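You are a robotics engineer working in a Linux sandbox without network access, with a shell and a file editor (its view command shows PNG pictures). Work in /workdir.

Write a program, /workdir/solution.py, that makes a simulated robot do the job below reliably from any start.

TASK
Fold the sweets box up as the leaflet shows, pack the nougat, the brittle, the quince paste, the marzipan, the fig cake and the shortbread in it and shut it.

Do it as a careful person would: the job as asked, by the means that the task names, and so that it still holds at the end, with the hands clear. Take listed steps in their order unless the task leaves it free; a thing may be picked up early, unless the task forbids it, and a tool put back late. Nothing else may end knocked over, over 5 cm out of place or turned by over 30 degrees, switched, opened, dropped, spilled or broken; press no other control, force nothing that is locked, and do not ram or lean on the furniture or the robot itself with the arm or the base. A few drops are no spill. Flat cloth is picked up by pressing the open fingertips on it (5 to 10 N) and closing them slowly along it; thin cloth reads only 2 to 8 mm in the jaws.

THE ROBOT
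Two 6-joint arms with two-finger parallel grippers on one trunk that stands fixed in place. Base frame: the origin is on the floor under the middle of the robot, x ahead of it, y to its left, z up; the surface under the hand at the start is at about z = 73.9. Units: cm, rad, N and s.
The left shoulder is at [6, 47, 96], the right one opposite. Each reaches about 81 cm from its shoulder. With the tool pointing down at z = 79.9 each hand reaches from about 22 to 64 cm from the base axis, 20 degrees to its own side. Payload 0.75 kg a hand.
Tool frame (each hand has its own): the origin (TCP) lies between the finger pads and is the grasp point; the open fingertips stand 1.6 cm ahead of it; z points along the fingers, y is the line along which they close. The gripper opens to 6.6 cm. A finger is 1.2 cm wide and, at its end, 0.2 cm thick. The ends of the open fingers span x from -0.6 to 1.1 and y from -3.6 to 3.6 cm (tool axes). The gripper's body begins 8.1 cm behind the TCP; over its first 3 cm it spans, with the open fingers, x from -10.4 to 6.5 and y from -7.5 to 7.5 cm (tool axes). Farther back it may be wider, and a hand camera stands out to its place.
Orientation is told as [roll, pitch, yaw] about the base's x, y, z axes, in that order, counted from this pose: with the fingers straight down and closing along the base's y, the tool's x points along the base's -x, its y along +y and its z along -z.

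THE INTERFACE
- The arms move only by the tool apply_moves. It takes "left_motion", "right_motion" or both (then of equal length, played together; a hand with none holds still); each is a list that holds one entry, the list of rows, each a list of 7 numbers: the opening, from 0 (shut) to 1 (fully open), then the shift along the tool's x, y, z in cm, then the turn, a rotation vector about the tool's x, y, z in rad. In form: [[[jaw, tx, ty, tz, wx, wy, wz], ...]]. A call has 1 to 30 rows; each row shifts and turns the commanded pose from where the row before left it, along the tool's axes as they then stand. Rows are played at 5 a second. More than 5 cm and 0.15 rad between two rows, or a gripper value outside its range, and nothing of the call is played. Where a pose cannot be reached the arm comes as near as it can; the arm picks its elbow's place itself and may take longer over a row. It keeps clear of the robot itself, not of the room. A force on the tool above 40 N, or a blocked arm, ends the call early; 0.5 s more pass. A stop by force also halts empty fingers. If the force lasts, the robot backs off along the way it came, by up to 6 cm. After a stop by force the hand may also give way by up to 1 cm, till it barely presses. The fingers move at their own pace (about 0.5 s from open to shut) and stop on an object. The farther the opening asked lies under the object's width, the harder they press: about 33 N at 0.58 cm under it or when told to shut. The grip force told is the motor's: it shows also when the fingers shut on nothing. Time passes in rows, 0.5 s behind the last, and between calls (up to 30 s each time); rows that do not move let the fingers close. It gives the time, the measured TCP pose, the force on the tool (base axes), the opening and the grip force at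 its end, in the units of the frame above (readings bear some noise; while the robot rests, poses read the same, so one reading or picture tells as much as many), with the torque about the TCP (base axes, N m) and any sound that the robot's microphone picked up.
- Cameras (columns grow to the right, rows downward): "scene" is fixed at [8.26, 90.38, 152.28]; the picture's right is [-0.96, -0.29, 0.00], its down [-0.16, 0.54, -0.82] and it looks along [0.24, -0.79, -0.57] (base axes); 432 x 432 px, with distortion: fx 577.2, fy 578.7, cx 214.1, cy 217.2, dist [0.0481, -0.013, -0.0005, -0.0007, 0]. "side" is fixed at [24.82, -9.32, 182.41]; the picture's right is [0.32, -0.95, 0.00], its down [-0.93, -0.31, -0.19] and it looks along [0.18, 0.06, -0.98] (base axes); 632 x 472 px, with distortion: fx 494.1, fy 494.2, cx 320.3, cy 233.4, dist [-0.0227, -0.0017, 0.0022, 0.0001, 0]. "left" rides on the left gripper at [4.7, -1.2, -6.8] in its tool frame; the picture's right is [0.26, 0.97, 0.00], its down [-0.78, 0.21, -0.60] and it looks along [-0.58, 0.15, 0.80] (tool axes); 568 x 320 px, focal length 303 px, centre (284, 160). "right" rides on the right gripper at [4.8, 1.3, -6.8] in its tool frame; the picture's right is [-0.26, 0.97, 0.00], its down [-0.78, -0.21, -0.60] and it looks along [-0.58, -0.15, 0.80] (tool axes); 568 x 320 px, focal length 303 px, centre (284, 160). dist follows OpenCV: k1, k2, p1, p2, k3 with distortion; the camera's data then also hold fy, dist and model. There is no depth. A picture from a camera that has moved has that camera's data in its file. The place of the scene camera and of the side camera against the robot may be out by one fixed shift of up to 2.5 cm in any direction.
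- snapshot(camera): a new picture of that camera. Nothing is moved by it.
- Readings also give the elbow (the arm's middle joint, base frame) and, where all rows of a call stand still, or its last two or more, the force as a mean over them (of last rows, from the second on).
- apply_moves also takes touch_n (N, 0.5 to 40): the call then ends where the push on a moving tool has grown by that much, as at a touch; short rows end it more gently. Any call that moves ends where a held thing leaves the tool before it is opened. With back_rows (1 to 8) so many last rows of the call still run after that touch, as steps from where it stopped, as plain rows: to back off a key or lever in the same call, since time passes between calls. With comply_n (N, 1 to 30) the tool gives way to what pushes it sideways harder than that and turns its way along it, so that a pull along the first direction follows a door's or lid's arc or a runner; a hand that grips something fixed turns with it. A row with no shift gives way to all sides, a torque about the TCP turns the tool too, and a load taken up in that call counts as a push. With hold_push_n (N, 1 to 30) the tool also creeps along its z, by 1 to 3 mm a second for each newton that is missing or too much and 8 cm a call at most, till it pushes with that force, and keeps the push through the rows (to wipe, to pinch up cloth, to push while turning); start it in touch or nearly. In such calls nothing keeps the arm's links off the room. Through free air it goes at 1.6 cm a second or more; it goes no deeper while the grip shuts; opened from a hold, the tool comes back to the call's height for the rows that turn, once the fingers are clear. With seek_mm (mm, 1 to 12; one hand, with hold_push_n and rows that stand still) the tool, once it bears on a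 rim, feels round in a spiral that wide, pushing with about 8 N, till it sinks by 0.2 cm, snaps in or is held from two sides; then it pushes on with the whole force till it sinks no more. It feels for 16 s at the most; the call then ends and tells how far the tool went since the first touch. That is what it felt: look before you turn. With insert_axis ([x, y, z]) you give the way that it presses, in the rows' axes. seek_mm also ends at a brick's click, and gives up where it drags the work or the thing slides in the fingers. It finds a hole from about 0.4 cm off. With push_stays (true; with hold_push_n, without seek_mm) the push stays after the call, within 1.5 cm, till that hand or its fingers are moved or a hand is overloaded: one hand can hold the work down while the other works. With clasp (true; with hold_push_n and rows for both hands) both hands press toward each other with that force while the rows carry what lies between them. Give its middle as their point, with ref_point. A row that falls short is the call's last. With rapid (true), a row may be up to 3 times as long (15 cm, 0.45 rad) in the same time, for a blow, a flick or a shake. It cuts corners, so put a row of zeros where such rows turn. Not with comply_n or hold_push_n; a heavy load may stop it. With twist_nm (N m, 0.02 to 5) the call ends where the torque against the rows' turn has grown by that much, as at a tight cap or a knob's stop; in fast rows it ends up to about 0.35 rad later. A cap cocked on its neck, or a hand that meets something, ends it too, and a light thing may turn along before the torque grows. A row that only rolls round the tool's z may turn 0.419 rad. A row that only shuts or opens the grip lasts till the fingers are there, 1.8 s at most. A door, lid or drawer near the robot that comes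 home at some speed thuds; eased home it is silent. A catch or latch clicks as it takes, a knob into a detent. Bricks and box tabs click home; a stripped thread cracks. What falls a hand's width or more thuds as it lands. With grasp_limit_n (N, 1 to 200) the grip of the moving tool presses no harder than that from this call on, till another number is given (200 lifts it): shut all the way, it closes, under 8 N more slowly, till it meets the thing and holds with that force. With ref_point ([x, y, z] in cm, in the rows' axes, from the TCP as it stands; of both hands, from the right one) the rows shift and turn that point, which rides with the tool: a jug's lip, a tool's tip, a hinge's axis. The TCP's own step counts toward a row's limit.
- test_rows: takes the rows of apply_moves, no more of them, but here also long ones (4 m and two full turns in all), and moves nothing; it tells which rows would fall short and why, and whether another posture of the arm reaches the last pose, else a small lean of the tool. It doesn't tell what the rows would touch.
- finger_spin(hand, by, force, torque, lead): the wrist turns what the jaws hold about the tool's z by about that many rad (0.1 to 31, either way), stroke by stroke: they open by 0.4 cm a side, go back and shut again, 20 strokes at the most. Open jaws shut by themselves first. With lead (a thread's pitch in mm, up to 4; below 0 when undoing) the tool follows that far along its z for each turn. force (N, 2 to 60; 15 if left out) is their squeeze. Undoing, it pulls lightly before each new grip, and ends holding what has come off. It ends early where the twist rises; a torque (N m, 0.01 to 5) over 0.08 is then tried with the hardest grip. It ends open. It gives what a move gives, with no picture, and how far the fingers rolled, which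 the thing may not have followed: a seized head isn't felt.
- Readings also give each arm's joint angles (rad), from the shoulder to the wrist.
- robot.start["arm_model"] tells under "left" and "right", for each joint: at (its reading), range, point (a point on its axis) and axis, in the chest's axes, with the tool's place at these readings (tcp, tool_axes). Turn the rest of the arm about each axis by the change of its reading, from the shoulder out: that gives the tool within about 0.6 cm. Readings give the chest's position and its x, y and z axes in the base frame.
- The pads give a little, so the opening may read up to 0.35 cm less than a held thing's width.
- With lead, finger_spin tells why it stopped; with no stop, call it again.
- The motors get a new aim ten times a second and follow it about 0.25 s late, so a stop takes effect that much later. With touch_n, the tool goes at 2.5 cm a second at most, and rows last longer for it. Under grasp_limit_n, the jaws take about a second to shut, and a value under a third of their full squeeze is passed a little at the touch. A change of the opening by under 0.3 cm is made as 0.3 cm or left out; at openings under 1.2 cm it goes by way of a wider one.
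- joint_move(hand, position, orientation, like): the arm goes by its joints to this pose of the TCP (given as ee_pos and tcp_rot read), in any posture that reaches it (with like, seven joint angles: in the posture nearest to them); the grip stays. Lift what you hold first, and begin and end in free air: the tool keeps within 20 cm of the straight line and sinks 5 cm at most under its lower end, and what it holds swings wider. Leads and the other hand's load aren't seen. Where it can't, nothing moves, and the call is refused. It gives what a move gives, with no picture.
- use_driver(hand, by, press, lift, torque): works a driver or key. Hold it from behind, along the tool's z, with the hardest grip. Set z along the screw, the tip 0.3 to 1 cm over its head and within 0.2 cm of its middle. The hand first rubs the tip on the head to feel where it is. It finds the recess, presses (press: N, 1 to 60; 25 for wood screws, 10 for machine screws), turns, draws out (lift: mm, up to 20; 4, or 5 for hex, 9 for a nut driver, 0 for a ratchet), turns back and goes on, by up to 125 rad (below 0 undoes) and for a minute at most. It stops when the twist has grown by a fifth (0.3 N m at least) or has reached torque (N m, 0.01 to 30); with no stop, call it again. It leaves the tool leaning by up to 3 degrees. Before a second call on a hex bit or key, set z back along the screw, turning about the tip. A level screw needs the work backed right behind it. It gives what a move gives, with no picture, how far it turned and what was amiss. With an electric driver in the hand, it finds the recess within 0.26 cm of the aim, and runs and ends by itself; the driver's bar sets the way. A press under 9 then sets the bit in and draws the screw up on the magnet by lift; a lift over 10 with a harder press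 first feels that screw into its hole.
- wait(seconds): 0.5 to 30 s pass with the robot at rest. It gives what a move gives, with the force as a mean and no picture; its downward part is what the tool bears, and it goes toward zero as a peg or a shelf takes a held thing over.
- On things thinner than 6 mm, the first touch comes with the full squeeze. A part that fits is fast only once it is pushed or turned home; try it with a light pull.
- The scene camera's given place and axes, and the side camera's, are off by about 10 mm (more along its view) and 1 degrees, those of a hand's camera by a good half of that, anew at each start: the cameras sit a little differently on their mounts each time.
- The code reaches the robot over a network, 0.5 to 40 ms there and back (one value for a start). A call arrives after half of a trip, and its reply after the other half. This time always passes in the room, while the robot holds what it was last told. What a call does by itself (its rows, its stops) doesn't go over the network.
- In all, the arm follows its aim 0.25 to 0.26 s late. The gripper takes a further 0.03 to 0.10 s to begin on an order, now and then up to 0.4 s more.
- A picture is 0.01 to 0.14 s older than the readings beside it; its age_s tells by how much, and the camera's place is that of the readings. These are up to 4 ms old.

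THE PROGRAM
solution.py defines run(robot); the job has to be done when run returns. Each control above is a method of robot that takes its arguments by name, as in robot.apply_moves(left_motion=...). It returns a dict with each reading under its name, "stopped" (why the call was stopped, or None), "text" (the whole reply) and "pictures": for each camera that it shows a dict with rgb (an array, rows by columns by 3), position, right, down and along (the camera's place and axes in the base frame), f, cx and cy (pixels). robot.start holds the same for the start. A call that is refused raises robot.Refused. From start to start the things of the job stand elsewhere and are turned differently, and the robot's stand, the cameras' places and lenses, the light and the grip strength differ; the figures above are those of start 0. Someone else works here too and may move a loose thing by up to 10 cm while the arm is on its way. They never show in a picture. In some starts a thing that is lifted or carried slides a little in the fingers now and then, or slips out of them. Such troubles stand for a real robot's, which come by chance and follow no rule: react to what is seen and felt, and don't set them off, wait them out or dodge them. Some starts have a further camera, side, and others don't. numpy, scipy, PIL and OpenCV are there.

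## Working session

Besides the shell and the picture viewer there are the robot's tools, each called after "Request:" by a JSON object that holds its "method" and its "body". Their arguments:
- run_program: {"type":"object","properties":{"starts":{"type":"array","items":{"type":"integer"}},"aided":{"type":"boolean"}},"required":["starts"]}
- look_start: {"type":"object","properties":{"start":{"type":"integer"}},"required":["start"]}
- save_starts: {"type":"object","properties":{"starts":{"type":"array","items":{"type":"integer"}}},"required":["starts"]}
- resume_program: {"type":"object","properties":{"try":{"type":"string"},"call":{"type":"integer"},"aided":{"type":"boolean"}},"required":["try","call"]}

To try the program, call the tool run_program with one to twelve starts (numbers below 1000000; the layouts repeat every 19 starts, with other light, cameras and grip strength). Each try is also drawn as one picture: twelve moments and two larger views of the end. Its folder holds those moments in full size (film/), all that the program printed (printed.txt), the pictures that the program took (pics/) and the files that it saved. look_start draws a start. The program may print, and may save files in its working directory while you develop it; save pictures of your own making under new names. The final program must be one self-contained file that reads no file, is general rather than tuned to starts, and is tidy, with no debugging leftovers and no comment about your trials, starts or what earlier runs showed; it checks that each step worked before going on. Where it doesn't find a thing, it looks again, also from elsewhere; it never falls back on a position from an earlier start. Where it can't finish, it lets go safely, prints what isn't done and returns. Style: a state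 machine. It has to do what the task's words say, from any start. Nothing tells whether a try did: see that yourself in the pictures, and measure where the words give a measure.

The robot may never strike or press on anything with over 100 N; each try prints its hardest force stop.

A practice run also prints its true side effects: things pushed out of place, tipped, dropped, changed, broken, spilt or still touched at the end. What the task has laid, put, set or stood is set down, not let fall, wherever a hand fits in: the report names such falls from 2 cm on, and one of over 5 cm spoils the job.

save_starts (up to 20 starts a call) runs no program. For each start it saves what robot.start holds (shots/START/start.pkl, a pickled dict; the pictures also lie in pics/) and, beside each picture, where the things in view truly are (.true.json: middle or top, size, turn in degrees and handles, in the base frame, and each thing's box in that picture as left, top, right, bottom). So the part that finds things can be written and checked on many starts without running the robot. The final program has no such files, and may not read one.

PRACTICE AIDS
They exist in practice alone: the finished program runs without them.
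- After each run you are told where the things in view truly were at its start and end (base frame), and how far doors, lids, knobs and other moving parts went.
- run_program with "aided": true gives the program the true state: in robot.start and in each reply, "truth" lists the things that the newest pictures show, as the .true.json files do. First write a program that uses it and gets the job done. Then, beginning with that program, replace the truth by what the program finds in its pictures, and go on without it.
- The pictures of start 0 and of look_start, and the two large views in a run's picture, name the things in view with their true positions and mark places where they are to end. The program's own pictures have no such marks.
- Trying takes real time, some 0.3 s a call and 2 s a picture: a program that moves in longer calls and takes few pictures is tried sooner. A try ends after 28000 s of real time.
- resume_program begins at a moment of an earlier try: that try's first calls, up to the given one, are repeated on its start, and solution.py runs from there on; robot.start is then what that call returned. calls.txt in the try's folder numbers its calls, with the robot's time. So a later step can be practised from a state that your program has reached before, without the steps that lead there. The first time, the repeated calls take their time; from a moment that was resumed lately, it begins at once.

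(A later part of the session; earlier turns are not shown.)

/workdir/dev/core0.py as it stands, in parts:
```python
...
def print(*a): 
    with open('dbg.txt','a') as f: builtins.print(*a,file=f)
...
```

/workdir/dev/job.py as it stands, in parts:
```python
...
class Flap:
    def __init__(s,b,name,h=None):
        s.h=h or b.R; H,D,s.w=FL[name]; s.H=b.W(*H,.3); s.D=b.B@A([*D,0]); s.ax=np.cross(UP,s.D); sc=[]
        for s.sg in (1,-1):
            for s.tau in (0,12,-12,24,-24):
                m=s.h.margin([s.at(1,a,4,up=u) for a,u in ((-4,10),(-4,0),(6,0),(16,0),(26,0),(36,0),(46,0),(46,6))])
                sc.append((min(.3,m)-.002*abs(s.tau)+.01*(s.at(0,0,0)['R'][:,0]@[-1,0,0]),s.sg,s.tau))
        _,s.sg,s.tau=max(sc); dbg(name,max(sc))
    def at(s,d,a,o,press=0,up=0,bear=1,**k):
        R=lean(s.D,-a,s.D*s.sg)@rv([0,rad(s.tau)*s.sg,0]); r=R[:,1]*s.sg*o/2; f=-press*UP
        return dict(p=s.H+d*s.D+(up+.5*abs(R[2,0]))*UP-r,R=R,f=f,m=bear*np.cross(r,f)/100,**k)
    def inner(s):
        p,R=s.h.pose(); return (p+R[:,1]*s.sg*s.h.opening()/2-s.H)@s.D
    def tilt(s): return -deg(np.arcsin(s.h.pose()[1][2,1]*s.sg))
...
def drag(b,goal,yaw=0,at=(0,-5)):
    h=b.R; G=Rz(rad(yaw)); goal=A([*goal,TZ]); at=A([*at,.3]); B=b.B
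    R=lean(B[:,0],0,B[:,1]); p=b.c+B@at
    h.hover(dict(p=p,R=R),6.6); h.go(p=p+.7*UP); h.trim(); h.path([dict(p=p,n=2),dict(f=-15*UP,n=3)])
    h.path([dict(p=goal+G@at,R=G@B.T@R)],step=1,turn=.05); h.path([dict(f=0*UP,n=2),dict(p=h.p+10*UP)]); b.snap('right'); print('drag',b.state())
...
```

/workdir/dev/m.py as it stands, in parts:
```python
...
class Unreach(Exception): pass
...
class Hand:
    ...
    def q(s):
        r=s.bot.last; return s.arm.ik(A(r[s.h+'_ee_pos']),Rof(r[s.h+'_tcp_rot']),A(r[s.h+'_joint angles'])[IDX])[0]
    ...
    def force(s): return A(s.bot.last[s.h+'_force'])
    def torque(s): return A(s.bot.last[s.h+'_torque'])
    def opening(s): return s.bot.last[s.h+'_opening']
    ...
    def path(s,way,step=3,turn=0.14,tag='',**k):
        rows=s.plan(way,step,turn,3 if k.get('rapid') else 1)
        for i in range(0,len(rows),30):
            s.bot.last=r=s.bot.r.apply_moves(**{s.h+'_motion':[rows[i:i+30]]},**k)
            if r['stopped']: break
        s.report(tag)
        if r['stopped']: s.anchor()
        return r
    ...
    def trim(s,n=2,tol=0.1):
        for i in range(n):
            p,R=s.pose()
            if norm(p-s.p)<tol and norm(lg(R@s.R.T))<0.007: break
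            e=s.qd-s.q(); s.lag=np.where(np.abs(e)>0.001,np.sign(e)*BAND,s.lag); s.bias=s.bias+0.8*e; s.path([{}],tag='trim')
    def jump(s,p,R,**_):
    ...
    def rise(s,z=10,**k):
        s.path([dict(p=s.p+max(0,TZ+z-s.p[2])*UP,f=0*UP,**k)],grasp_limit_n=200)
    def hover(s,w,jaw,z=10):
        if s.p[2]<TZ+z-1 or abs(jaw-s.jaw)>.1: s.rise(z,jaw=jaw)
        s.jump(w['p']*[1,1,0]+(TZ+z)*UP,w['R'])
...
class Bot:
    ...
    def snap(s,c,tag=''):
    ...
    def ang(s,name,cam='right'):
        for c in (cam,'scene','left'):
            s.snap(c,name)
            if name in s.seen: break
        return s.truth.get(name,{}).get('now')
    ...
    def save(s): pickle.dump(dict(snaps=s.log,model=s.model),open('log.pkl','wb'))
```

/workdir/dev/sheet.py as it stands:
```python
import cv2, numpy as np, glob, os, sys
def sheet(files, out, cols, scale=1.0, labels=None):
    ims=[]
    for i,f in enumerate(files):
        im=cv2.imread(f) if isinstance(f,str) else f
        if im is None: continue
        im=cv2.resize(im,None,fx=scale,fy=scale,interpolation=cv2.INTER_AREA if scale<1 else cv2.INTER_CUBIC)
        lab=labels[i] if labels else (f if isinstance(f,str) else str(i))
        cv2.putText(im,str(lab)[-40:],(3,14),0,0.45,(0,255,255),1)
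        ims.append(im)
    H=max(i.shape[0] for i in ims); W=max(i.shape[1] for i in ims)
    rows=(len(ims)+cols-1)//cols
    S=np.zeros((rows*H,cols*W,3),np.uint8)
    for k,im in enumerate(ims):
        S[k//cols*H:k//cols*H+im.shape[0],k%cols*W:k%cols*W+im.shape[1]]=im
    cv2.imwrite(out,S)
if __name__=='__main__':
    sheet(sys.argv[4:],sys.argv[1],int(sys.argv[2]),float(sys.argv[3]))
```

Request:
{"method": "run_program", "body": {"starts": [17,14], "aided": true}}

```text
start 17: the program crashed; ended at 211 s after 205 calls; force stops 69, the hardest at 102 N; side effects: sweets box lid is still touched; picture: runs/031_start17/film.png
truly, at the start (base frame, cm): sweets box middle [41.2, -15.1, 74.0], turned -179.0 degrees; nougat middle [28.4, 10.8, 74.8], turned 5.0 degrees; sweets box inside top [41.2, -15.3, 74.2], turned -179.0 degrees; brittle middle [29.3, 21.3, 74.8], turned -24.0 degrees; quince paste middle [39.0, 9.9, 74.8], turned -4.0 degrees; marzipan middle [40.4, 23.0, 74.8], turned -30.0 degrees; fig cake middle [56.7, 9.2, 74.8], turned 20.0 degrees; shortbread middle [48.5, 11.5, 74.8], turned 36.0 degrees; sweets box inner wall middle [40.9, 3.0, 74.0], turned to 0.0 degrees (shut 90.0, open 0.0); sweets box right side middle [28.6, -15.4, 74.0], turned to 0.0 degrees (shut 90.0, open 0.0); sweets box wall top middle [40.9, 0.3, 74.0], turned to -0.0 degrees (shut 90.0, open 0.0); sweets box right front ear middle [28.4, -2.6, 74.0], turned to -0.0 degrees (shut 90.0, open 0.0); sweets box front wall middle [41.0, -2.5, 74.0], turned to -0.0 degrees (shut 90.0, open 0.0); sweets box right back ear middle [28.8, -27.9, 74.0], turned to 0.0 degrees (shut 90.0, open 0.0); sweets box back wall middle [41.4, -27.8, 74.0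], turned to -0.0 degrees (shut 90.0, open 0.0); sweets box left side middle [53.8, -14.9, 74.0], turned to 0.0 degrees (shut 90.0, open 0.0)
truly, at the end (base frame, cm): sweets box middle [42.2, -14.1, 74.1], turned -171.0 degrees; nougat middle [28.4, 10.8, 74.8], turned 5.0 degrees; brittle middle [29.3, 21.3, 74.8], turned -24.0 degrees; quince paste middle [39.0, 9.9, 74.8], turned -4.0 degrees; marzipan middle [40.4, 23.0, 74.8], turned -30.0 degrees; fig cake middle [56.7, 9.2, 74.8], turned 20.0 degrees; shortbread middle [48.5, 11.5, 74.8], turned 36.0 degrees; sweets box left lid wing middle [57.8, -36.8, 74.1], turned to 0.3 degrees (shut 90.0, open 0.0); sweets box lid middle [46.2, -38.4, 74.0], turned to 0.0 degrees (shut 90.0, open 0.0); sweets box lid flap middle [48.2, -49.9, 74.1], turned to 0.3 degrees (shut 90.0, open 0.0); sweets box left back ear middle [56.7, -24.4, 74.1], turned to 0.2 degrees (shut 90.0, open 0.0); sweets box back wall middle [44.2, -26.5, 74.1], turned to -0.0 degrees (shut 90.0, open 0.0); sweets box right lid wing middle [34.8, -40.7, 74.1], turned to 0.2 degrees (shut 90.0, open 0.0); sweets box leaflet middle [72.4, -26.5, 87.2], turned -90.0 degrees; sweets box right back ear middle [31.8, -28.5, 74.1], turned to 0.2 degrees (shut 90.0, open 0.0); sweets box left side middle [54.6, -12.0, 74.1], turned to 0.1 degrees (shut 90.0, open 0.0)
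truly, parts that move: sweets box inner wall turns from 90 (shut) to 0 (open) degrees: 0 at the start, 0 to 0 on the way, -0 at the end; sweets box right side turns from 90 (shut) to 0 (open) degrees: 0 at the start, 0 to 9.9 on the way, 1.1 at the end; sweets box wall top turns from 90 (shut) to 0 (open) degrees: -0 at the start, -0 to -0 on the way, -0 at the end; sweets box right front ear turns from 90 (shut) to 0 (open) degrees: -0 at the start, -0 to -0 on the way, 0 at the end; sweets box front wall turns from 90 (shut) to 0 (open) degrees: -0 at the start, -0 to 0.1 on the way, 0 at the end; sweets box right back ear turns from 90 (shut) to 0 (open) degrees: 0 at the start, 0 to 0.2 on the way, 0.2 at the end; sweets box back wall turns from 90 (shut) to 0 (open) degrees: -0 at the start, -0.1 to -0 on the way, -0 at the end; sweets box left side turns from 90 (shut) to 0 (open) degrees: 0 at the start, 0 to 0.9 on the way, 0.1 at the end
, 0, 11)  -> 0.0 [-0.3 -0.1]
right side 0 0.57 -0.63 (5.76, -0.03, -0.32) (6, 2.66, -0.4, 1, 6)  -> 1.1 [-0.1  0. ]
left side 12 0.65 0.37 0.25 -0.7 (4.02, -1.04, -0.46) (5, 2.03, -0.3, 0, 13)  -> 0.0 [-0.2  0.1]
left side 12 0.92 0.38 -0.02 -0.59 (2.69, -1.65, 0.08) (5, 0.0, -1.4, 0, 12)  -> -0.0 [-0.2 -0.1]
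right lid wing 24 0.07 -0.06 0.02 -0.04 -0.04 -0.04 (0.0, -3.82, -0.04) (-1, 0.0, 2.0, 0, 1)  -> 0.0 [0. 0.]
right lid wing 24 0.02 -0.05 -0.0 0.01 0.0 -0.06 (0.0, -4.84, 0.0) (-3, 0.0, 4.1, 0, 2)  -> 0.0 [0. 0.]
left lid wing -24 -0.16 -0.2 -0.18 -0.18 -0.14 (6.1, -3.31, -0.18) (0, 5.63, 5.1, 0, 3) ): the force on the to -> 0.3 [-0.1  0. ]
left lid wing -24 -0.19 -0.15 -0.19 -0.21 -0.24 (6.1, -1.78, -0.17) (0, 4.91, 3.2, 0, 5) ): the force on the to -> 0.1 [-0.1  0.2]
lid flap 0 0.05 0.07 0.06 0.09 0.06 0.06 (6.05, -4.47, 0.06) (-13, 5.06, 6.4, 0, 6) ): the force on the to -> 0.2 [-0.1  0.1]
lid flap 0 0.14 0.15 0.17 0.15 0.12 0.15 (6.05, -6.01, 0.13) (-23, 4.86, 7.8, 0, 5) ): the force on the to -> 0.2 [-0.1  0. ]
inner wall 0 -0.25 -0.18 -0.18 -0.18 -0.14 (6.51, -33.19, -0.11) (30, 5.18, 34.3, 0, 4) ): the force on the to -> -0.0 [ 0.  -0.2]
Traceback (most recent call last):
  File "solution.py", line 10, in run
    if crack2(b,name)>6: break
       ~~~~~~^^^^^^^^
  File "/workdir/dev/job.py", line 36, in crack2
    h.hover(F.at(d,l,op),op); h.path([F.at(d,l,op,up=1.5)]); h.trim(); h.path([F.at(d,l,op,up=.5)]); h.trim(1)
    ~~~~~~~^^^^^^^^^^^^^^^^^
  File "/workdir/dev/m.py", line 110, in hover
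    s.jump(w['p']*[1,1,0]+(TZ+z)*UP,w['R'])
    ~~~~~~^^^^^^^^^^^^^^^^^^^^^^^^^^^^^^^^^
  File "/workdir/dev/m.py", line 104, in jump
    s.bot.last=s.bot.r.joint_move(hand=s.h,position=[float(x) for x in a],orientation=[float(x) for x in Rot.from_matrix(Q@R0).as_euler('xyz')],like=[float(x) for x in np.insert(s.qc,2,0)])
               ~~~~~~~~~~~~~~~~~~^^^^^^^^^^^^^^^^^^^^^^^^^^^^^^^^^^^^^^^^^^^^^^^^^^^^^^^^^^^^^^^^^^^^^^^^^^^^^^^^^^^^^^^^^^^^^^^^^^^^^^^^^^^^^^^^^^^^^^^^^^^^^^^^^^^^^^^^^^^^^^^^^^^^^^^^^^^^
Refused: it found no way there; nothing moved

start 14: the program ran to its end; ended at 222 s after 188 calls; force stops 2, the hardest at 50 N; side effects: none; picture: runs/031_start14/film.png
truly, at the start (base frame, cm): sweets box middle [40.3, -16.4, 74.0], turned -177.0 degrees; nougat middle [33.1, 10.0, 74.8], turned -15.0 degrees; sweets box inside top [40.3, -16.6, 74.2], turned -177.0 degrees; brittle middle [40.0, 17.1, 74.8], turned -15.0 degrees; quince paste middle [55.3, 8.4, 74.8], turned 10.0 degrees; marzipan middle [50.1, 16.4, 74.8], turned 10.0 degrees; fig cake middle [59.5, 15.9, 74.8], turned -5.0 degrees; shortbread middle [61.7, 25.7, 74.8], turned 34.0 degrees; sweets box front wall middle [39.7, -3.8, 74.0], turned to -0.0 degrees (shut 90.0, open 0.0); sweets box right front ear middle [27.1, -4.3, 74.0], turned to -0.0 degrees (shut 90.0, open 0.0); sweets box wall top middle [39.6, -1.0, 74.0], turned to -0.0 degrees (shut 90.0, open 0.0); sweets box inner wall middle [39.4, 1.7, 74.0], turned to 0.0 degrees (shut 90.0, open 0.0); sweets box right side middle [27.7, -17.1, 74.0], turned to 0.0 degrees (shut 90.0, open 0.0); sweets box left front ear middle [52.3, -3.1, 74.0], turned to -0.0 degrees (shut 90.0, open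 0.0); sweets box left side middle [52.9, -15.8, 74.0], turned to 0.0 degrees (shut 90.0, open 0.0); sweets box back wall middle [40.9, -29.0, 74.0], turned to -0.0 degrees (shut 90.0, open 0.0)
truly, at the end (base frame, cm): sweets box middle [39.1, -22.2, 74.1], turned -173.0 degrees; nougat middle [33.1, 10.0, 74.8], turned -15.0 degrees; sweets box inside top [39.1, -22.4, 74.2], turned -173.0 degrees; brittle middle [40.0, 17.1, 74.8], turned -15.0 degrees; quince paste middle [55.3, 8.4, 74.8], turned 10.0 degrees; marzipan middle [50.1, 16.4, 74.8], turned 10.0 degrees; fig cake middle [59.5, 15.9, 74.8], turned -5.0 degrees; shortbread middle [61.7, 25.7, 74.8], turned 34.0 degrees; sweets box inner wall middle [36.8, -4.2, 74.1], turned to 0.2 degrees (shut 90.0, open 0.0); sweets box wall top middle [37.1, -6.9, 74.1], turned to -0.2 degrees (shut 90.0, open 0.0); sweets box front wall middle [37.5, -9.7, 74.1], turned to 0.0 degrees (shut 90.0, open 0.0); sweets box left front ear middle [50.0, -8.0, 74.1], turned to 0.0 degrees (shut 90.0, open 0.0); sweets box right front ear middle [25.1, -11.1, 74.7], turned to -0.0 degrees (shut 90.0, open 0.0); sweets box left side middle [51.6, -20.6, 74.1], turned to 0.0 degrees (shut 90.0, open 0.0); sweets box right side middle [26.7, -23.8, 74.7], turned to 16.2 degrees (shut 90.0, open 0.0); sweets box back wall middle [40.7, -34.7, 74.0], turned to 0.0 degrees (shut 90.0, open 0.0)
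truly, parts that move: sweets box front wall turns from 90 (shut) to 0 (open) degrees: -0 at the start, -0.1 to 0.1 on the way, 0 at the end; sweets box right front ear turns from 90 (shut) to 0 (open) degrees: -0 at the start, -0 to -0 on the way, -0 at the end; sweets box wall top turns from 90 (shut) to 0 (open) degrees: -0 at the start, -0.2 to 5.1 on the way, -0.2 at the end; sweets box inner wall turns from 90 (shut) to 0 (open) degrees: 0 at the start, -0.6 to 12.2 on the way, 0.2 at the end; sweets box right side turns from 90 (shut) to 0 (open) degrees: 0 at the start, 0 to 43.2 on the way, 16.2 at the end; sweets box left front ear turns from 90 (shut) to 0 (open) degrees: -0 at the start, -0 to -0 on the way, 0 at the end; sweets box left side turns from 90 (shut) to 0 (open) degrees: 0 at the start, 0 to 0.3 on the way, 0 at the end; sweets box back wall turns from 90 (shut) to 0 (open) degrees: -0 at the start, -0 to -0 on the way, 0 at the end
drag [39.4, -20.6, 74.0] -177.0 0 
drag [39.2, -21.4, 74.1] -177.0 0 
right side 0 -0.59 -0.42 -0.49 -0.37 -0.29 (5.42, -0.05, -0.19) (6, 4.9, 0.2, 14, 21) (13, 4.86, 0.3, 21, 24) (37, 4.5, 0.5, 43, 37) -> 16.2 [0. 0.]
left side 12 0.52 -0.46 (4.35, -0.57, -0.32) (5, 1.88, -0.8, 0, 14)  -> 0.0 [-0.1  0. ]
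left side 12 0.45 -0.39 (2.17, -1.77, -0.14) (5, 0.0, -1.6, 0, 10)  -> -0.0 [-0.1 -0.1]
right lid wing 12 -0.77 -0.48 -0.39 -0.31 -0.42 (5.36, 0.07, -0.43) (5, 5.15, 1.1, 16, 25) (13, 5.05, 1.1, 27, 29) (27, 5.22, 0.6, 16, 13) ): the force on the to -> 16.2 [0.4 0.1]
left lid wing -24 0.12 -0.52 (5.43, 0.08, -0.16) (6, 4.2, 1.0, 0, 16) (13, 0.4, 0.2, 0, 19)  -> 0.4 [0. 0.]
left lid wing -12 0.56 -0.54 (5.72, 0.11, -0.4) (6, 4.07, 1.1, 0, 13) (12, 0.0, -0.0, 0, 8)  -> 0.3 [0. 0.]
lid flap 0 -0.44 0.6 -0.63 (5.17, -0.37, -0.21) (6, 3.21, 0.4, 0, 2)  -> 0.0 [0.  0.1]
lid flap 0 -0.0 -0.54 (5.21, -0.35, -0.38) (6, 3.27, 0.8, 0, 8)  -> 0.3 [0. 0.]
inner wall 0 -0.35 0.74 -0.58 (6.04, 0.2, -0.42) (6, 5.34, -0.0, 5, 8) (13, 4.43, -0.5, 12, 15)  -> -0.6 [ 0.1 -0.6]
inner wall 0 0.25 -0.63 (6.27, 0.14, -0.39) (7, 5.15, -0.0, 5, 6) (12, 0.02, -1.2, 0, 11)  -> 0.2 [ 0.  -0.1]
```

```bash
cd /workdir && grep -n "" runs/031_start17/dbg.txt | sed -n '84,112p' | cut -c1-200; grep -n "snap" runs/031_start14/dbg.txt | cut -c1-100; cat dev/show.py
```

```text
84:right lid wing (0.25240643925796485, 1, 24)
85: 97.7 r  [ 48.8 -26.2  83.5] e [-0.  -0.3 -0.4] [-0.6  1.  -0.1] F [-1.  0. -2.] j 6.0 0.1 
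86: 99.7 r jump [ 24.7 -48.1  84. ] e [ 0.  -0.   0.1] [-0.1 -0.   0.1] F [ 4. -2. -0.] j 6.0 0.0 
87:100.6 r  [ 24.7 -48.1  79.1] e [ 0.  -0.   3.4] [0.1 0.1 0.3] F [ 1. -1.  3.] j 6.0 0.1 
88:101.4 r trim [ 24.7 -48.1  79.1] e [ 0.  -0.   3.3] [0.1 0.1 0.2] F [1. 0. 2.] j 6.0 0.1 
89:102.1 r trim [ 24.7 -48.1  79.1] e [ 0.  -0.   3.3] [0.1 0.1 0.2] F [1. 0. 3.] j 6.0 0.1 
90:102.8 r  [ 24.7 -48.1  79. ] e [-0.  -0.   4.3] [0.1 0.1 0.2] F [ 1. -0.  3.] j 6.0 0.0 
91:103.6 r trim [ 24.6 -48.1  79. ] e [-0.  -0.   4.3] [0.1 0.1 0.2] F [ 0. -0.  3.] j 6.0 0.2 
92:104.3 r  [ 24.6 -48.1  79. ] e [-0.  -0.   4.8] [0.1 0.1 0.2] F [ 1. -1.  2.] j 6.0 0.0 
93:105.1 r  [ 24.6 -47.9  78.9] e [-0.   0.2  4.6] [ 0.7 -0.2 -0.3] F [-3.  1.  1.] j 6.0 0.1 
94:105.8 r  [ 24.9 -47.8  78.8] e [0.3 0.3 4.5] [ 0.7 -0.9 -0.1] F [-3.  1.  2.] j 6.0 0.1 
95:106.5 r  [ 25.2 -47.8  78.8] e [0.5 0.3 4.4] [ 1.1 -1.6 -0.7] F [-3.  1.  0.] j 6.0 0.1 
96:107.3 r  [ 25.4 -47.8  78.9] e [0.8 0.2 4.5] [ 1.2 -2.5 -0.7] F [-3.  2.  2.] j 6.0 0.1 
97:108.0 r  [ 25.6 -47.7  78.8] e [0.9 0.4 4.4] [ 1.7 -2.9 -0.6] F [-4.  1.  1.] j 6.0 0.1 
98:112.8 r  [ 25.8 -47.5  79. ] e [1.2 0.5 4.5] [ 2.2 -2.7 -1.2] F [-2.  1.  0.] j 0.0 13.3 
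99:113.7 r  [ 28.2 -47.1  78.5] e [2.3 1.  4.1] [ 3.9 -6.8 -1.3] F [-2.  1.  1.] j 0.0 13.3 
100:     snap 13 right right lid wing [34.7, -21.6, 74.1] -178.0 0 rs=1
101:115.1 r  [ 33.4 -47.6  89.5] e [7.5 0.5 5.6] [ 13.  -14.7  -5.2] F [ 1.  0. -3.] j 0.0 13.0 
102:116.2 r  [ 33.5 -47.6  89.6] e [7.6 0.4 5.7] [ 13.  -15.1  -5.3] F [-0.  2. -3.] j 6.58 0.0 
103:     snap 14 right right lid wing [34.7, -21.6, 74.1] -178.0 0 rs=1
104:right lid wing (0.25240643925796485, 1, 24)
105:117.3 r  [ 33.5 -47.6  89.7] e [7.6 0.4 5.8] [ 13.  -15.2  -5.3] F [ 2.  0. -3.] j 5.97 0.0 
106:118.7 r jump [ 26.6 -48.2  75.5] e [ 2.  -0.1 -8.4] [ 1.3 -3.5 -0.6] F [ 2. -1.  2.] j 5.97 0.0 
107:119.4 r  [ 26.2 -48.2  74.9] e [ 1.5 -0.1 -0.8] [ 0.8 -2.7 -0.9] F [ 0. -1.  2.] j 5.97 0.1 
108:120.1 r trim [ 26.  -48.2  75.9] e [ 1.3 -0.1  0.2] [ 0.7 -2.6 -0.5] F [ 4. -1. -3.] j 5.97 0.1 
109:120.9 r trim [ 25.7 -48.   76. ] e [1.  0.1 0.2] [ 0.9 -2.4 -0.4] F [ 2. -1. -4.] j 5.97 0.1 
110:121.6 r  [ 25.7 -48.   76. ] e [1.  0.1 1.2] [ 0.9 -2.4 -0.5] F [ 2. -0. -4.] j 5.97 0.0 
111:122.4 r trim [ 25.7 -48.   76. ] e [1.  0.1 1.2] [ 0.9 -2.4 -0.5] F [ 1. -0. -3.] j 5.97 0.1 
112:123.9 r  [ 25.6 -48.1  75.8] e [ 0.9 -0.   1.6] [ 0.5 -2.3 -0.1] F [-2. -0.  2.] j 5.97 0.0 
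1:     snap 0 scene  [40.3, -16.4, 74.0] -177.0 0 
2:     snap 1 right  [40.3, -16.4, 74.0] -177.0 0 
10:     snap 2 right  [39.4, -20.6, 74.0] -177.0 0 
18:     snap 3 right  [39.2, -21.4, 74.1] -177.0 0 
33:     snap 4 right right side [39.3, -21.4, 74.0] -177.0 0 rs=14
35:     snap 5 right right side [39.4, -21.4, 74.0] -177.0 0 rs=21
37:     snap 6 right right side [39.8, -21.1, 74.0] -176.0 0 rs=43
41:     snap 7 right right side [39.8, -21.1, 74.1] -176.0 0 rs=16
53:     snap 8 right left side [39.6, -20.8, 74.0] -176.0 0 rs=16
56:     snap 9 right left side [39.5, -20.8, 74.1] -176.0 0 rs=16
68:     snap 10 right left side [37.8, -20.7, 74.1] -177.0 0 rs=16
71:     snap 11 right left side [37.7, -20.8, 74.1] -177.0 0 rs=16
87:     snap 12 right right lid wing [37.6, -20.8, 74.1] -177.0 0 rs=16 rlw=16
89:     snap 13 right right lid wing [37.6, -20.8, 74.1] -177.0 0 rs=16 rlw=27
91:     snap 14 right right lid wing [37.8, -20.7, 74.1] -176.0 0 rs=16 rlw=16
95:     snap 15 right right lid wing [38.2, -20.6, 74.1] -176.0 0 rs=16 rlw=16
108:     snap 16 right left lid wing [38.2, -20.9, 74.1] -176.0 0 rs=16 rlw=16
110:     snap 17 right left lid wing [38.6, -21.1, 74.1] -175.0 0 rs=16 rlw=16
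113:     snap 18 right left lid wing [38.6, -21.1, 74.1] -175.0 0 rs=16 rlw=16
126:     snap 19 right left lid wing [38.5, -21.2, 74.1] -175.0 0 rs=16 rlw=16
128:     snap 20 right left lid wing [39.0, -21.4, 74.1] -174.0 0 rs=16 rlw=16
131:     snap 21 right left lid wing [39.0, -21.4, 74.1] -174.0 0 rs=16 rlw=16
145:     snap 22 right lid flap [39.0, -21.1, 74.1] -174.0 0 rs=16 rlw=16
148:     snap 23 right lid flap [39.0, -21.0, 74.1] -174.0 0 rs=16 rlw=16
159:     snap 24 right lid flap [39.0, -21.0, 74.1] -174.0 0 rs=16 rlw=16
162:     snap 25 right lid flap [39.0, -21.0, 74.1] -174.0 0 rs=16 rlw=16
175:     snap 26 right inner wall [39.0, -21.0, 74.1] -174.0 0 wt=5 iw=5 rs=16 rlw=16
177:     snap 27 right inner wall [39.0, -21.4, 74.1] -174.0 0 wt=3 iw=12 rs=16 rlw=16
180:     snap 28 right inner wall [39.1, -22.0, 74.1] -173.0 0 wt=1 rs=16 rlw=16
192:     snap 29 right inner wall [39.1, -22.2, 74.1] -173.0 0 wt=5 iw=5 rs=16 rlw=16
194:     snap 30 right inner wall [39.1, -22.1, 74.1] -173.0 0 rs=16 rlw=16
197:     snap 31 right inner wall [39.1, -22.2, 74.1] -173.0 0 rs=16 rlw=16
198:     snap 32 scene  [39.1, -22.2, 74.1] -173.0 0 rs=16 rlw=16
import pickle,cv2,numpy as np,sys,glob,os
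sys.path.insert(0,'/workdir/dev')
from sheet import sheet
# usage: show.py run|- cols scale idx[:x0,y0,x1,y1] ...
run=sys.argv[1]
run=max(glob.glob('/workdir/runs/*'),key=os.path.getmtime) if run=='-' else '/workdir/runs/'+run
L=pickle.load(open(run+'/log.pkl','rb'))['snaps']; ims=[];labs=[]
for a in sys.argv[4:]:
    k,*c=a.split(':'); s=L[int(k)]; im=s['pic']['rgb'][:,:,::-1]
    if c: x0,y0,x1,y1=map(int,c[0].split(',')); im=im[y0:y1,x0:x1]
    ims.append((255*(im/255.)**0.75).astype(np.uint8)); labs.append(f"{k} {s['cam']} {s['tag']}")
sheet(ims,'/workdir/view/a.png',int(sys.argv[2]),float(sys.argv[3]),labs)
```

```bash
cd /workdir && python3 - <<'E'
s=open('dev/m.py').read()
s=s.replace("""            e=s.qd-s.q(); s.lag=np.where(np.abs(e)>0.001,np.sign(e)*BAND,s.lag); s.bias=s.bias+0.8*e;""","""            if norm(p-s.p)>2.5: raise Unreach(f'{s.h} fell short {p} {s.p}')
            e=s.qd-s.q(); s.lag=np.where(np.abs(e)>0.001,np.sign(e)*BAND,s.lag); s.bias=np.clip(s.bias+0.8*e,-.04,.04);""")
open('dev/m.py','w').write(s)
E
cat >> dev/job.py <<'E'
def crack3(b,name,P=18,dl=0,G=22):
    F=Flap(b,name); h=F.h; w=F.w; op=6.6; d=op-w-.3; l=-deg(.25/op)+dl; out=[]; c=b.c
    h.hover(F.at(d,l,op),op); h.path([F.at(d,l,op,up=1.5)]); h.trim(); h.path([F.at(d,l,op,up=.5)]); h.trim(1)
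    h.path([F.at(d,l,op,n=2),F.at(d,l,op,P,bear=.7,n=3)]); tq=lambda:round(h.torque()@F.ax,2); ff=lambda:round(b.last['right_finger_force']); out.append((round(F.tilt(),1),tq(),round(h.force()[2])))
    j=op-.7; h.path([F.at(d,l,op-.35,P,bear=.7,jaw=j),dict(n=2)],grasp_limit_n=200); o=h.opening(); d=F.inner(); out.append((o,ff(),round(o-d-w,2),tq()))
    a0=l
    for a1,dj in ((5,0),(15,.3),(38,.3)):
        n=int(np.ceil((a1-a0)/(3 if a1<20 else 5))); j-=dj
        r=h.path([F.at(d,a,j+.2,P,jaw=j) for i,a in enumerate(np.linspace(a0,a1,n+1)[1:])],turn=.149)
        an=b.ang(name); out.append((round(F.tilt()),h.opening(),ff(),round(F.inner(),1),round(an),round(h.force()[2]))); a0=a1
        if r['stopped'] or an<2: out.append((r['stopped'] or '')[28:50]); break
    a=F.tilt(); d=F.inner(); o=h.opening(); h.jaw=o
    h.path([F.at(d,a,o,8),F.at(d,a,min(6.6,o+.8),2,jaw=min(6.6,o+.8))])
    h.rise(jaw=6.6)
    a=b.ang(name); print(name,F.tau,*out,'->',a,(b.c-c)[:2]); return a
E
cat > solution.py <<'E'
import sys; sys.path.insert(0,'/workdir/dev')
from job import *
def run(robot):
    b=Bot(robot,17 if abs(robot.start['right_ee_pos'][0]-pickle.load(open('/workdir/shots/17/start.pkl','rb'))['right_ee_pos'][0])<.2 else 14); b.snap('scene'); b.snap('right')
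    try:
        for name in ('right side','left side','right lid wing','left lid wing','lid flap','inner wall'):
            for k in range(2):
                if norm(b.c[:2]-[41,-21])>1.5 or abs(b.B[1,0])>.08: drag(b,(41,-22))
                if crack3(b,name,dl=-1.2*k)>6: break
    finally: b.snap('scene'); b.save()
E
```

```text
(no output)
```

Request:
{"method": "run_program", "body": {"starts": [17,14], "aided": true}}

```text
start 17: the program ran to its end; ended at 161 s after 170 calls; force stops 0; side effects: none; picture: runs/032_start17/film.png
truly, at the start (base frame, cm): sweets box middle [41.2, -15.1, 74.0], turned -179.0 degrees; nougat middle [28.4, 10.8, 74.8], turned 5.0 degrees; sweets box inside top [41.2, -15.3, 74.2], turned -179.0 degrees; brittle middle [29.3, 21.3, 74.8], turned -24.0 degrees; quince paste middle [39.0, 9.9, 74.8], turned -4.0 degrees; marzipan middle [40.4, 23.0, 74.8], turned -30.0 degrees; fig cake middle [56.7, 9.2, 74.8], turned 20.0 degrees; shortbread middle [48.5, 11.5, 74.8], turned 36.0 degrees; sweets box inner wall middle [40.9, 3.0, 74.0], turned to 0.0 degrees (shut 90.0, open 0.0); sweets box right side middle [28.6, -15.4, 74.0], turned to 0.0 degrees (shut 90.0, open 0.0); sweets box wall top middle [40.9, 0.3, 74.0], turned to -0.0 degrees (shut 90.0, open 0.0); sweets box right front ear middle [28.4, -2.6, 74.0], turned to -0.0 degrees (shut 90.0, open 0.0); sweets box front wall middle [41.0, -2.5, 74.0], turned to -0.0 degrees (shut 90.0, open 0.0); sweets box right back ear middle [28.8, -27.9, 74.0], turned to 0.0 degrees (shut 90.0, open 0.0); sweets box back wall middle [41.4, -27.8, 74.0], turned to -0.0 degrees (shut 90.0, open 0.0); sweets box left side middle [53.8, -14.9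, 74.0], turned to 0.0 degrees (shut 90.0, open 0.0)
truly, at the end (base frame, cm): sweets box middle [40.3, -21.1, 74.1], turned -178.0 degrees; nougat middle [28.4, 10.8, 74.8], turned 5.0 degrees; sweets box inside top [40.3, -21.3, 74.2], turned -178.0 degrees; brittle middle [29.3, 21.3, 74.8], turned -24.0 degrees; quince paste middle [39.0, 9.9, 74.8], turned -4.0 degrees; marzipan middle [40.4, 23.0, 74.8], turned -30.0 degrees; fig cake middle [56.7, 9.2, 74.8], turned 20.0 degrees; shortbread middle [48.5, 11.5, 74.8], turned 36.0 degrees; sweets box inner wall middle [39.7, -3.0, 74.1], turned to 0.9 degrees (shut 90.0, open 0.0); sweets box wall top middle [39.8, -5.7, 74.1], turned to 0.9 degrees (shut 90.0, open 0.0); sweets box front wall middle [39.9, -8.5, 74.1], turned to -0.0 degrees (shut 90.0, open 0.0); sweets box left front ear middle [52.5, -8.0, 74.1], turned to 0.0 degrees (shut 90.0, open 0.0); sweets box right front ear middle [27.3, -8.8, 74.1], turned to 0.0 degrees (shut 90.0, open 0.0); sweets box left side middle [52.9, -20.7, 74.1], turned to 0.0 degrees (shut 90.0, open 0.0); sweets box right side middle [27.7, -21.5, 74.1], turned to 0.2 degrees (shut 90.0, open 0.0); sweets box back wall middle [40.7, -33.7, 74.1], turned to -0.0 degrees (shut 90.0, open 0.0)
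truly, parts that move: sweets box inner wall turns from 90 (shut) to 0 (open) degrees: 0 at the start, -0.2 to 9.2 on the way, 0.9 at the end; sweets box right side turns from 90 (shut) to 0 (open) degrees: 0 at the start, 0 to 0.2 on the way, 0.2 at the end; sweets box wall top turns from 90 (shut) to 0 (open) degrees: -0 at the start, -0 to 9.7 on the way, 0.9 at the end; sweets box right front ear turns from 90 (shut) to 0 (open) degrees: -0 at the start, -0 to -0 on the way, 0 at the end; sweets box front wall turns from 90 (shut) to 0 (open) degrees: -0 at the start, -0 to -0 on the way, -0 at the end; sweets box right back ear turns from 90 (shut) to 0 (open) degrees: 0 at the start, 0 to 0 on the way, 0 at the end; sweets box back wall turns from 90 (shut) to 0 (open) degrees: -0 at the start, -0.1 to -0 on the way, -0 at the end; sweets box left side turns from 90 (shut) to 0 (open) degrees: 0 at the start, 0 to 0 on the way, 0 at the end
drag [40.4, -20.0, 74.1] -179.0 0 
right side 0 (-1.9, -0.73, 18) (6.16, 6, -0.02, -0.74) (5, 5.94, 1, 1.3, 0, 18)  -> 0.2 [-0.1  0. ]
right side 0 (-3.0, 0.9, 28) (5.89, 0, 0.1, -0.91) (5, 5.9, 0, 0.9, 0, 24)  -> 0.2 [0. 0.]
left side 12 (-2.3, 0.03, 21) (5.98, 2, 0.22, -0.45) (4, 5.92, 0, 0.9, 0, 15)  -> 0.0 [0.1 0.2]
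left side 12 (-2.9, 0.62, 26) (5.89, 0, 0.3, -0.2) (4, 5.87, 0, 0.7, 0, 15)  -> 0.0 [-0.1 -0.1]
right lid wing -12 (-2.2, -0.57, 26) (5.86, 0, -0.14, -0.78) (4, 5.89, 0, 1.9, 0, 20)  -> 0.1 [0.  0.1]
right lid wing -12 (-3.0, 1.31, 36) (6.11, 4, 0.24, -0.29) (5, 5.9, 0, 1.7, 0, 22)  -> 0.2 [ 0.  -0.1]
left lid wing -24 (-2.0, -0.54, 31) (6.27, 10, 0.15, -0.75) (5, 5.81, 0, 2.1, 1, 16)  -> 0.6 [-0.1 -0.2]
left lid wing -24 (-2.0, -0.07, 31) (6.3, 10, 0.33, -0.68) (6, 5.84, 0, 1.9, 1, 18)  -> 0.7 [ 0.1 -0.4]
lid flap 0 (-1.7, -1.19, 32) (6.19, 7, -0.07, -0.96) (5, 5.92, 0, 2.1, 0, 16)  -> 0.2 [0. 0.]
lid flap 0 (-2.5, -1.23, 32) (6.13, 6, -0.14, -1.14) (5, 5.89, 0, 2.2, 0, 12)  -> 0.2 [0.  0.1]
inner wall 0 (-1.7, -0.99, 24) (6.14, 6, 0.12, -0.48) (5, 6.11, 5, 0.7, 4, 13) (14, 5.89, 7, 0.8, 9, 12) (34, 5.06, 0, 0.7, 0, 14)  -> -0.2 [ 0.1 -0.6]
inner wall 0 (-2.1, -0.8, 18) (5.98, 3, 0.11, -0.53) (5, 5.97, 2, 0.6, 4, 10) (14, 5.46, 0, 0.5, 1, 8)  -> 0.9 [-0.1 -0.1]

start 14: the program ran to its end; ended at 157 s after 170 calls; force stops 1, the hardest at 48 N; side effects: none; picture: runs/032_start14/film.png
truly, at the start (base frame, cm): sweets box middle [40.3, -16.4, 74.0], turned -177.0 degrees; nougat middle [33.1, 10.0, 74.8], turned -15.0 degrees; sweets box inside top [40.3, -16.6, 74.2], turned -177.0 degrees; brittle middle [40.0, 17.1, 74.8], turned -15.0 degrees; quince paste middle [55.3, 8.4, 74.8], turned 10.0 degrees; marzipan middle [50.1, 16.4, 74.8], turned 10.0 degrees; fig cake middle [59.5, 15.9, 74.8], turned -5.0 degrees; shortbread middle [61.7, 25.7, 74.8], turned 34.0 degrees; sweets box front wall middle [39.7, -3.8, 74.0], turned to -0.0 degrees (shut 90.0, open 0.0); sweets box right front ear middle [27.1, -4.3, 74.0], turned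 to -0.0 degrees (shut 90.0, open 0.0); sweets box wall top middle [39.6, -1.0, 74.0], turned to -0.0 degrees (shut 90.0, open 0.0); sweets box inner wall middle [39.4, 1.7, 74.0], turned to 0.0 degrees (shut 90.0, open 0.0); sweets box right side middle [27.7, -17.1, 74.0], turned to 0.0 degrees (shut 90.0, open 0.0); sweets box left front ear middle [52.3, -3.1, 74.0], turned to -0.0 degrees (shut 90.0, open 0.0); sweets box left side middle [52.9, -15.8, 74.0], turned to 0.0 degrees (shut 90.0, open 0.0); sweets box back wall middle [40.9, -29.0, 74.0], turned to -0.0 degrees (shut 90.0, open 0.0)
truly, at the end (base frame, cm): sweets box middle [41.3, -20.7, 74.1], turned -179.0 degrees; nougat middle [33.1, 10.0, 74.8], turned -15.0 degrees; sweets box inside top [41.3, -20.9, 74.2], turned -179.0 degrees; brittle middle [40.0, 17.1, 74.8], turned -15.0 degrees; quince paste middle [55.3, 8.4, 74.8], turned 10.0 degrees; marzipan middle [50.1, 16.4, 74.8], turned 10.0 degrees; fig cake middle [59.5, 15.9, 74.8], turned -5.0 degrees; shortbread middle [61.7, 25.7, 74.8], turned 34.0 degrees; sweets box inner wall middle [40.8, -2.5, 74.1], turned to -0.2 degrees (shut 90.0, open 0.0); sweets box wall top middle [40.9, -5.3, 74.1], turned to 0.2 degrees (shut 90.0, open 0.0); sweets box front wall middle [41.0, -8.1, 74.0], turned to -0.0 degrees (shut 90.0, open 0.0); sweets box left front ear middle [53.6, -7.6, 74.1], turned to 0.3 degrees (shut 90.0, open 0.0); sweets box right front ear middle [28.4, -8.3, 74.1], turned to 0.0 degrees (shut 90.0, open 0.0); sweets box left side middle [53.9, -20.4, 74.1], turned to 0.2 degrees (shut 90.0, open 0.0); sweets box right side middle [28.7, -21.0, 74.1], turned to 0.1 degrees (shut 90.0, open 0.0); sweets box back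 wall middle [41.6, -33.3, 74.1], turned to -0.0 degrees (shut 90.0, open 0.0)
truly, parts that move: sweets box front wall turns from 90 (shut) to 0 (open) degrees: -0 at the start, -0 to 0.4 on the way, -0 at the end; sweets box right front ear turns from 90 (shut) to 0 (open) degrees: -0 at the start, -0 to 0.1 on the way, 0 at the end; sweets box wall top turns from 90 (shut) to 0 (open) degrees: -0 at the start, -0 to 5.3 on the way, 0.2 at the end; sweets box inner wall turns from 90 (shut) to 0 (open) degrees: 0 at the start, -0.2 to 5 on the way, -0.2 at the end; sweets box right side turns from 90 (shut) to 0 (open) degrees: 0 at the start, 0 to 11.1 on the way, 0.1 at the end; sweets box left front ear turns from 90 (shut) to 0 (open) degrees: -0 at the start, -0 to 0.3 on the way, 0.3 at the end; sweets box left side turns from 90 (shut) to 0 (open) degrees: 0 at the start, 0 to 8.9 on the way, 0.2 at the end; sweets box back wall turns from 90 (shut) to 0 (open) degrees: -0 at the start, -0.1 to 0.1 on the way, -0 at the end
drag [40.6, -20.3, 74.1] -178.0 0 
right side 0 (-2.1, -1.12, 29) (6.29, 11, 0.08, -0.86) (5, 6.25, 10, 1.3, 9, 24) (14, 5.36, 0, 1.0, 0, 27)  -> 0.3 [0.3 0. ]
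right side 0 (-3.3, -1.13, 33) (6.37, 14, 0.07, -0.96) (5, 6.33, 12, 1.4, 11, 24) (14, 5.38, 0, 1.1, 0, 28)  -> 0.1 [0.3 0.1]
left side 0 (-1.9, -1.32, 31) (6.25, 11, 0.23, -0.83) (5, 6.21, 10, 1.2, 9, 19) (14, 5.55, 0, 1.0, 0, 16)  -> 0.1 [0.1 0. ]
left side 0 (-2.2, -0.92, 23) (5.95, 2, 0.17, -0.61) (5, 5.93, 1, 0.9, 0, 15)  -> 0.2 [0. 0.]
right lid wing 12 (-2.2, 0.69, 25) (6.16, 7, 0.11, -0.17) (4, 5.97, 1, 1.9, 1, 18)  -> 1.0 [-0.1  0. ]
right lid wing 12 (-3.1, 1.09, 36) (5.93, 2, 0.18, 0.3) (4, 5.87, 0, 1.6, 1, 15)  -> 1.0 [0.1 0. ]
left lid wing -24 (-2.2, -1.08, 29) (6.23, 8, 0.09, -0.66) (5, 5.91, 0, 2.1, 1, 19)  -> 0.7 [ 0.1 -0.3]
left lid wing -24 (-2.7, 0.27, 33) (6.16, 8, 0.1, -0.64) (5, 5.81, 0, 2.0, 1, 19)  -> 0.9 [-0.1 -0.2]
lid flap 0 (-1.1, -0.98, 25) (5.97, 2, -0.04, -0.85) (5, 5.93, 1, 1.9, 0, 11)  -> 0.1 [0. 0.]
lid flap 0 (-2.2, -0.87, 25) (5.95, 1, -0.22, -0.65) (5, 5.91, 1, 2.1, 0, 10)  -> 0.1 [0.  0.1]
inner wall 12 (-0.1, -0.98, 24) (5.99, 2, -0.12, -0.32) (7, 5.91, 0, 0.8, 0, 15)  -> -0.1 [-0.1  0. ]
inner wall 12 (-1.2, -1.0, 26) (6.21, 8, 0.23, -0.64) (7, 6.17, 8, 0.7, 5, 14) (15, 5.47, 0, 0.5, 0, 13)  -> -0.2 [ 0.1 -0.1]
```

```bash
cd /workdir && sed -i 's/((-4,10),(-4,0),(6,0),(16,0),(26,0),(36,0),(46,0),(46,6))/((-4,10),(-4,0),(6,0),(16,0),(26,0),(36,0))/; s/min(.3,m)-.002\*abs(s.tau)/min(.25,m)-.005*abs(s.tau)/' dev/job.py && cat >> dev/job.py <<'E'
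def crack4(b,name,P=20,dl=0,G=17,G2=22):
    F=Flap(b,name); h=F.h; w=F.w; op=6.6; d=op-w-.4; l=-deg(.27/op)+dl; out=[]; c=b.c
    h.hover(F.at(d,l,op),op); h.path([F.at(d,l,op,up=1.5)]); h.trim(); h.path([F.at(d,l,op,up=.5)]); h.trim(1)
    h.path([F.at(d,l,op,n=2),F.at(d,l,op,P,bear=.6,n=3)]); tq=lambda:round(h.torque()@F.ax,2); ff=lambda:round(b.last['right_finger_force']); out.append((round(F.tilt(),1),tq(),round(h.force()[2])))
    h.path([F.at(d,l,op-.4,P,bear=.6,jaw=0),dict(n=6)],grasp_limit_n=G); o=h.opening(); d=F.inner(); out.append((o,ff(),round(d,1),round(o-d-w,2),tq()))
    a0=l
    for a1 in (8,33):
        if o<w: break
        n=int(np.ceil((a1-a0)/(3 if a1<20 else 5)))
        r=h.path([F.at(d+.005*a,a,o-.3*a/45,np.interp(a,[10,35],[P,.7*P])) for a in np.linspace(a0,a1,n+1)[1:]],turn=.149,grasp_limit_n=G2)
        an=b.ang(name); out.append((round(F.tilt()),h.opening(),ff(),round(F.inner(),1),round(an),round(h.force()[2]))); a0=a1
        if r['stopped'] or an<2: out.append((r['stopped'] or '')[28:50]); break
    a=F.tilt(); d=F.inner(); o=h.opening(); h.jaw=o
    h.path([F.at(d,a,o,8),F.at(d,a,min(6.6,o+.8),2,jaw=min(6.6,o+.8))],grasp_limit_n=200)
    h.rise(jaw=6.6)
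    a=b.ang(name); print(name,F.tau,*out,'->',a,(b.c-c)[:2]); return a
E
sed -i 's/crack3(b,name,dl=-1.2\*k)/crack4(b,name,dl=-1.2*k)/' solution.py
```

```text
(no output)
```

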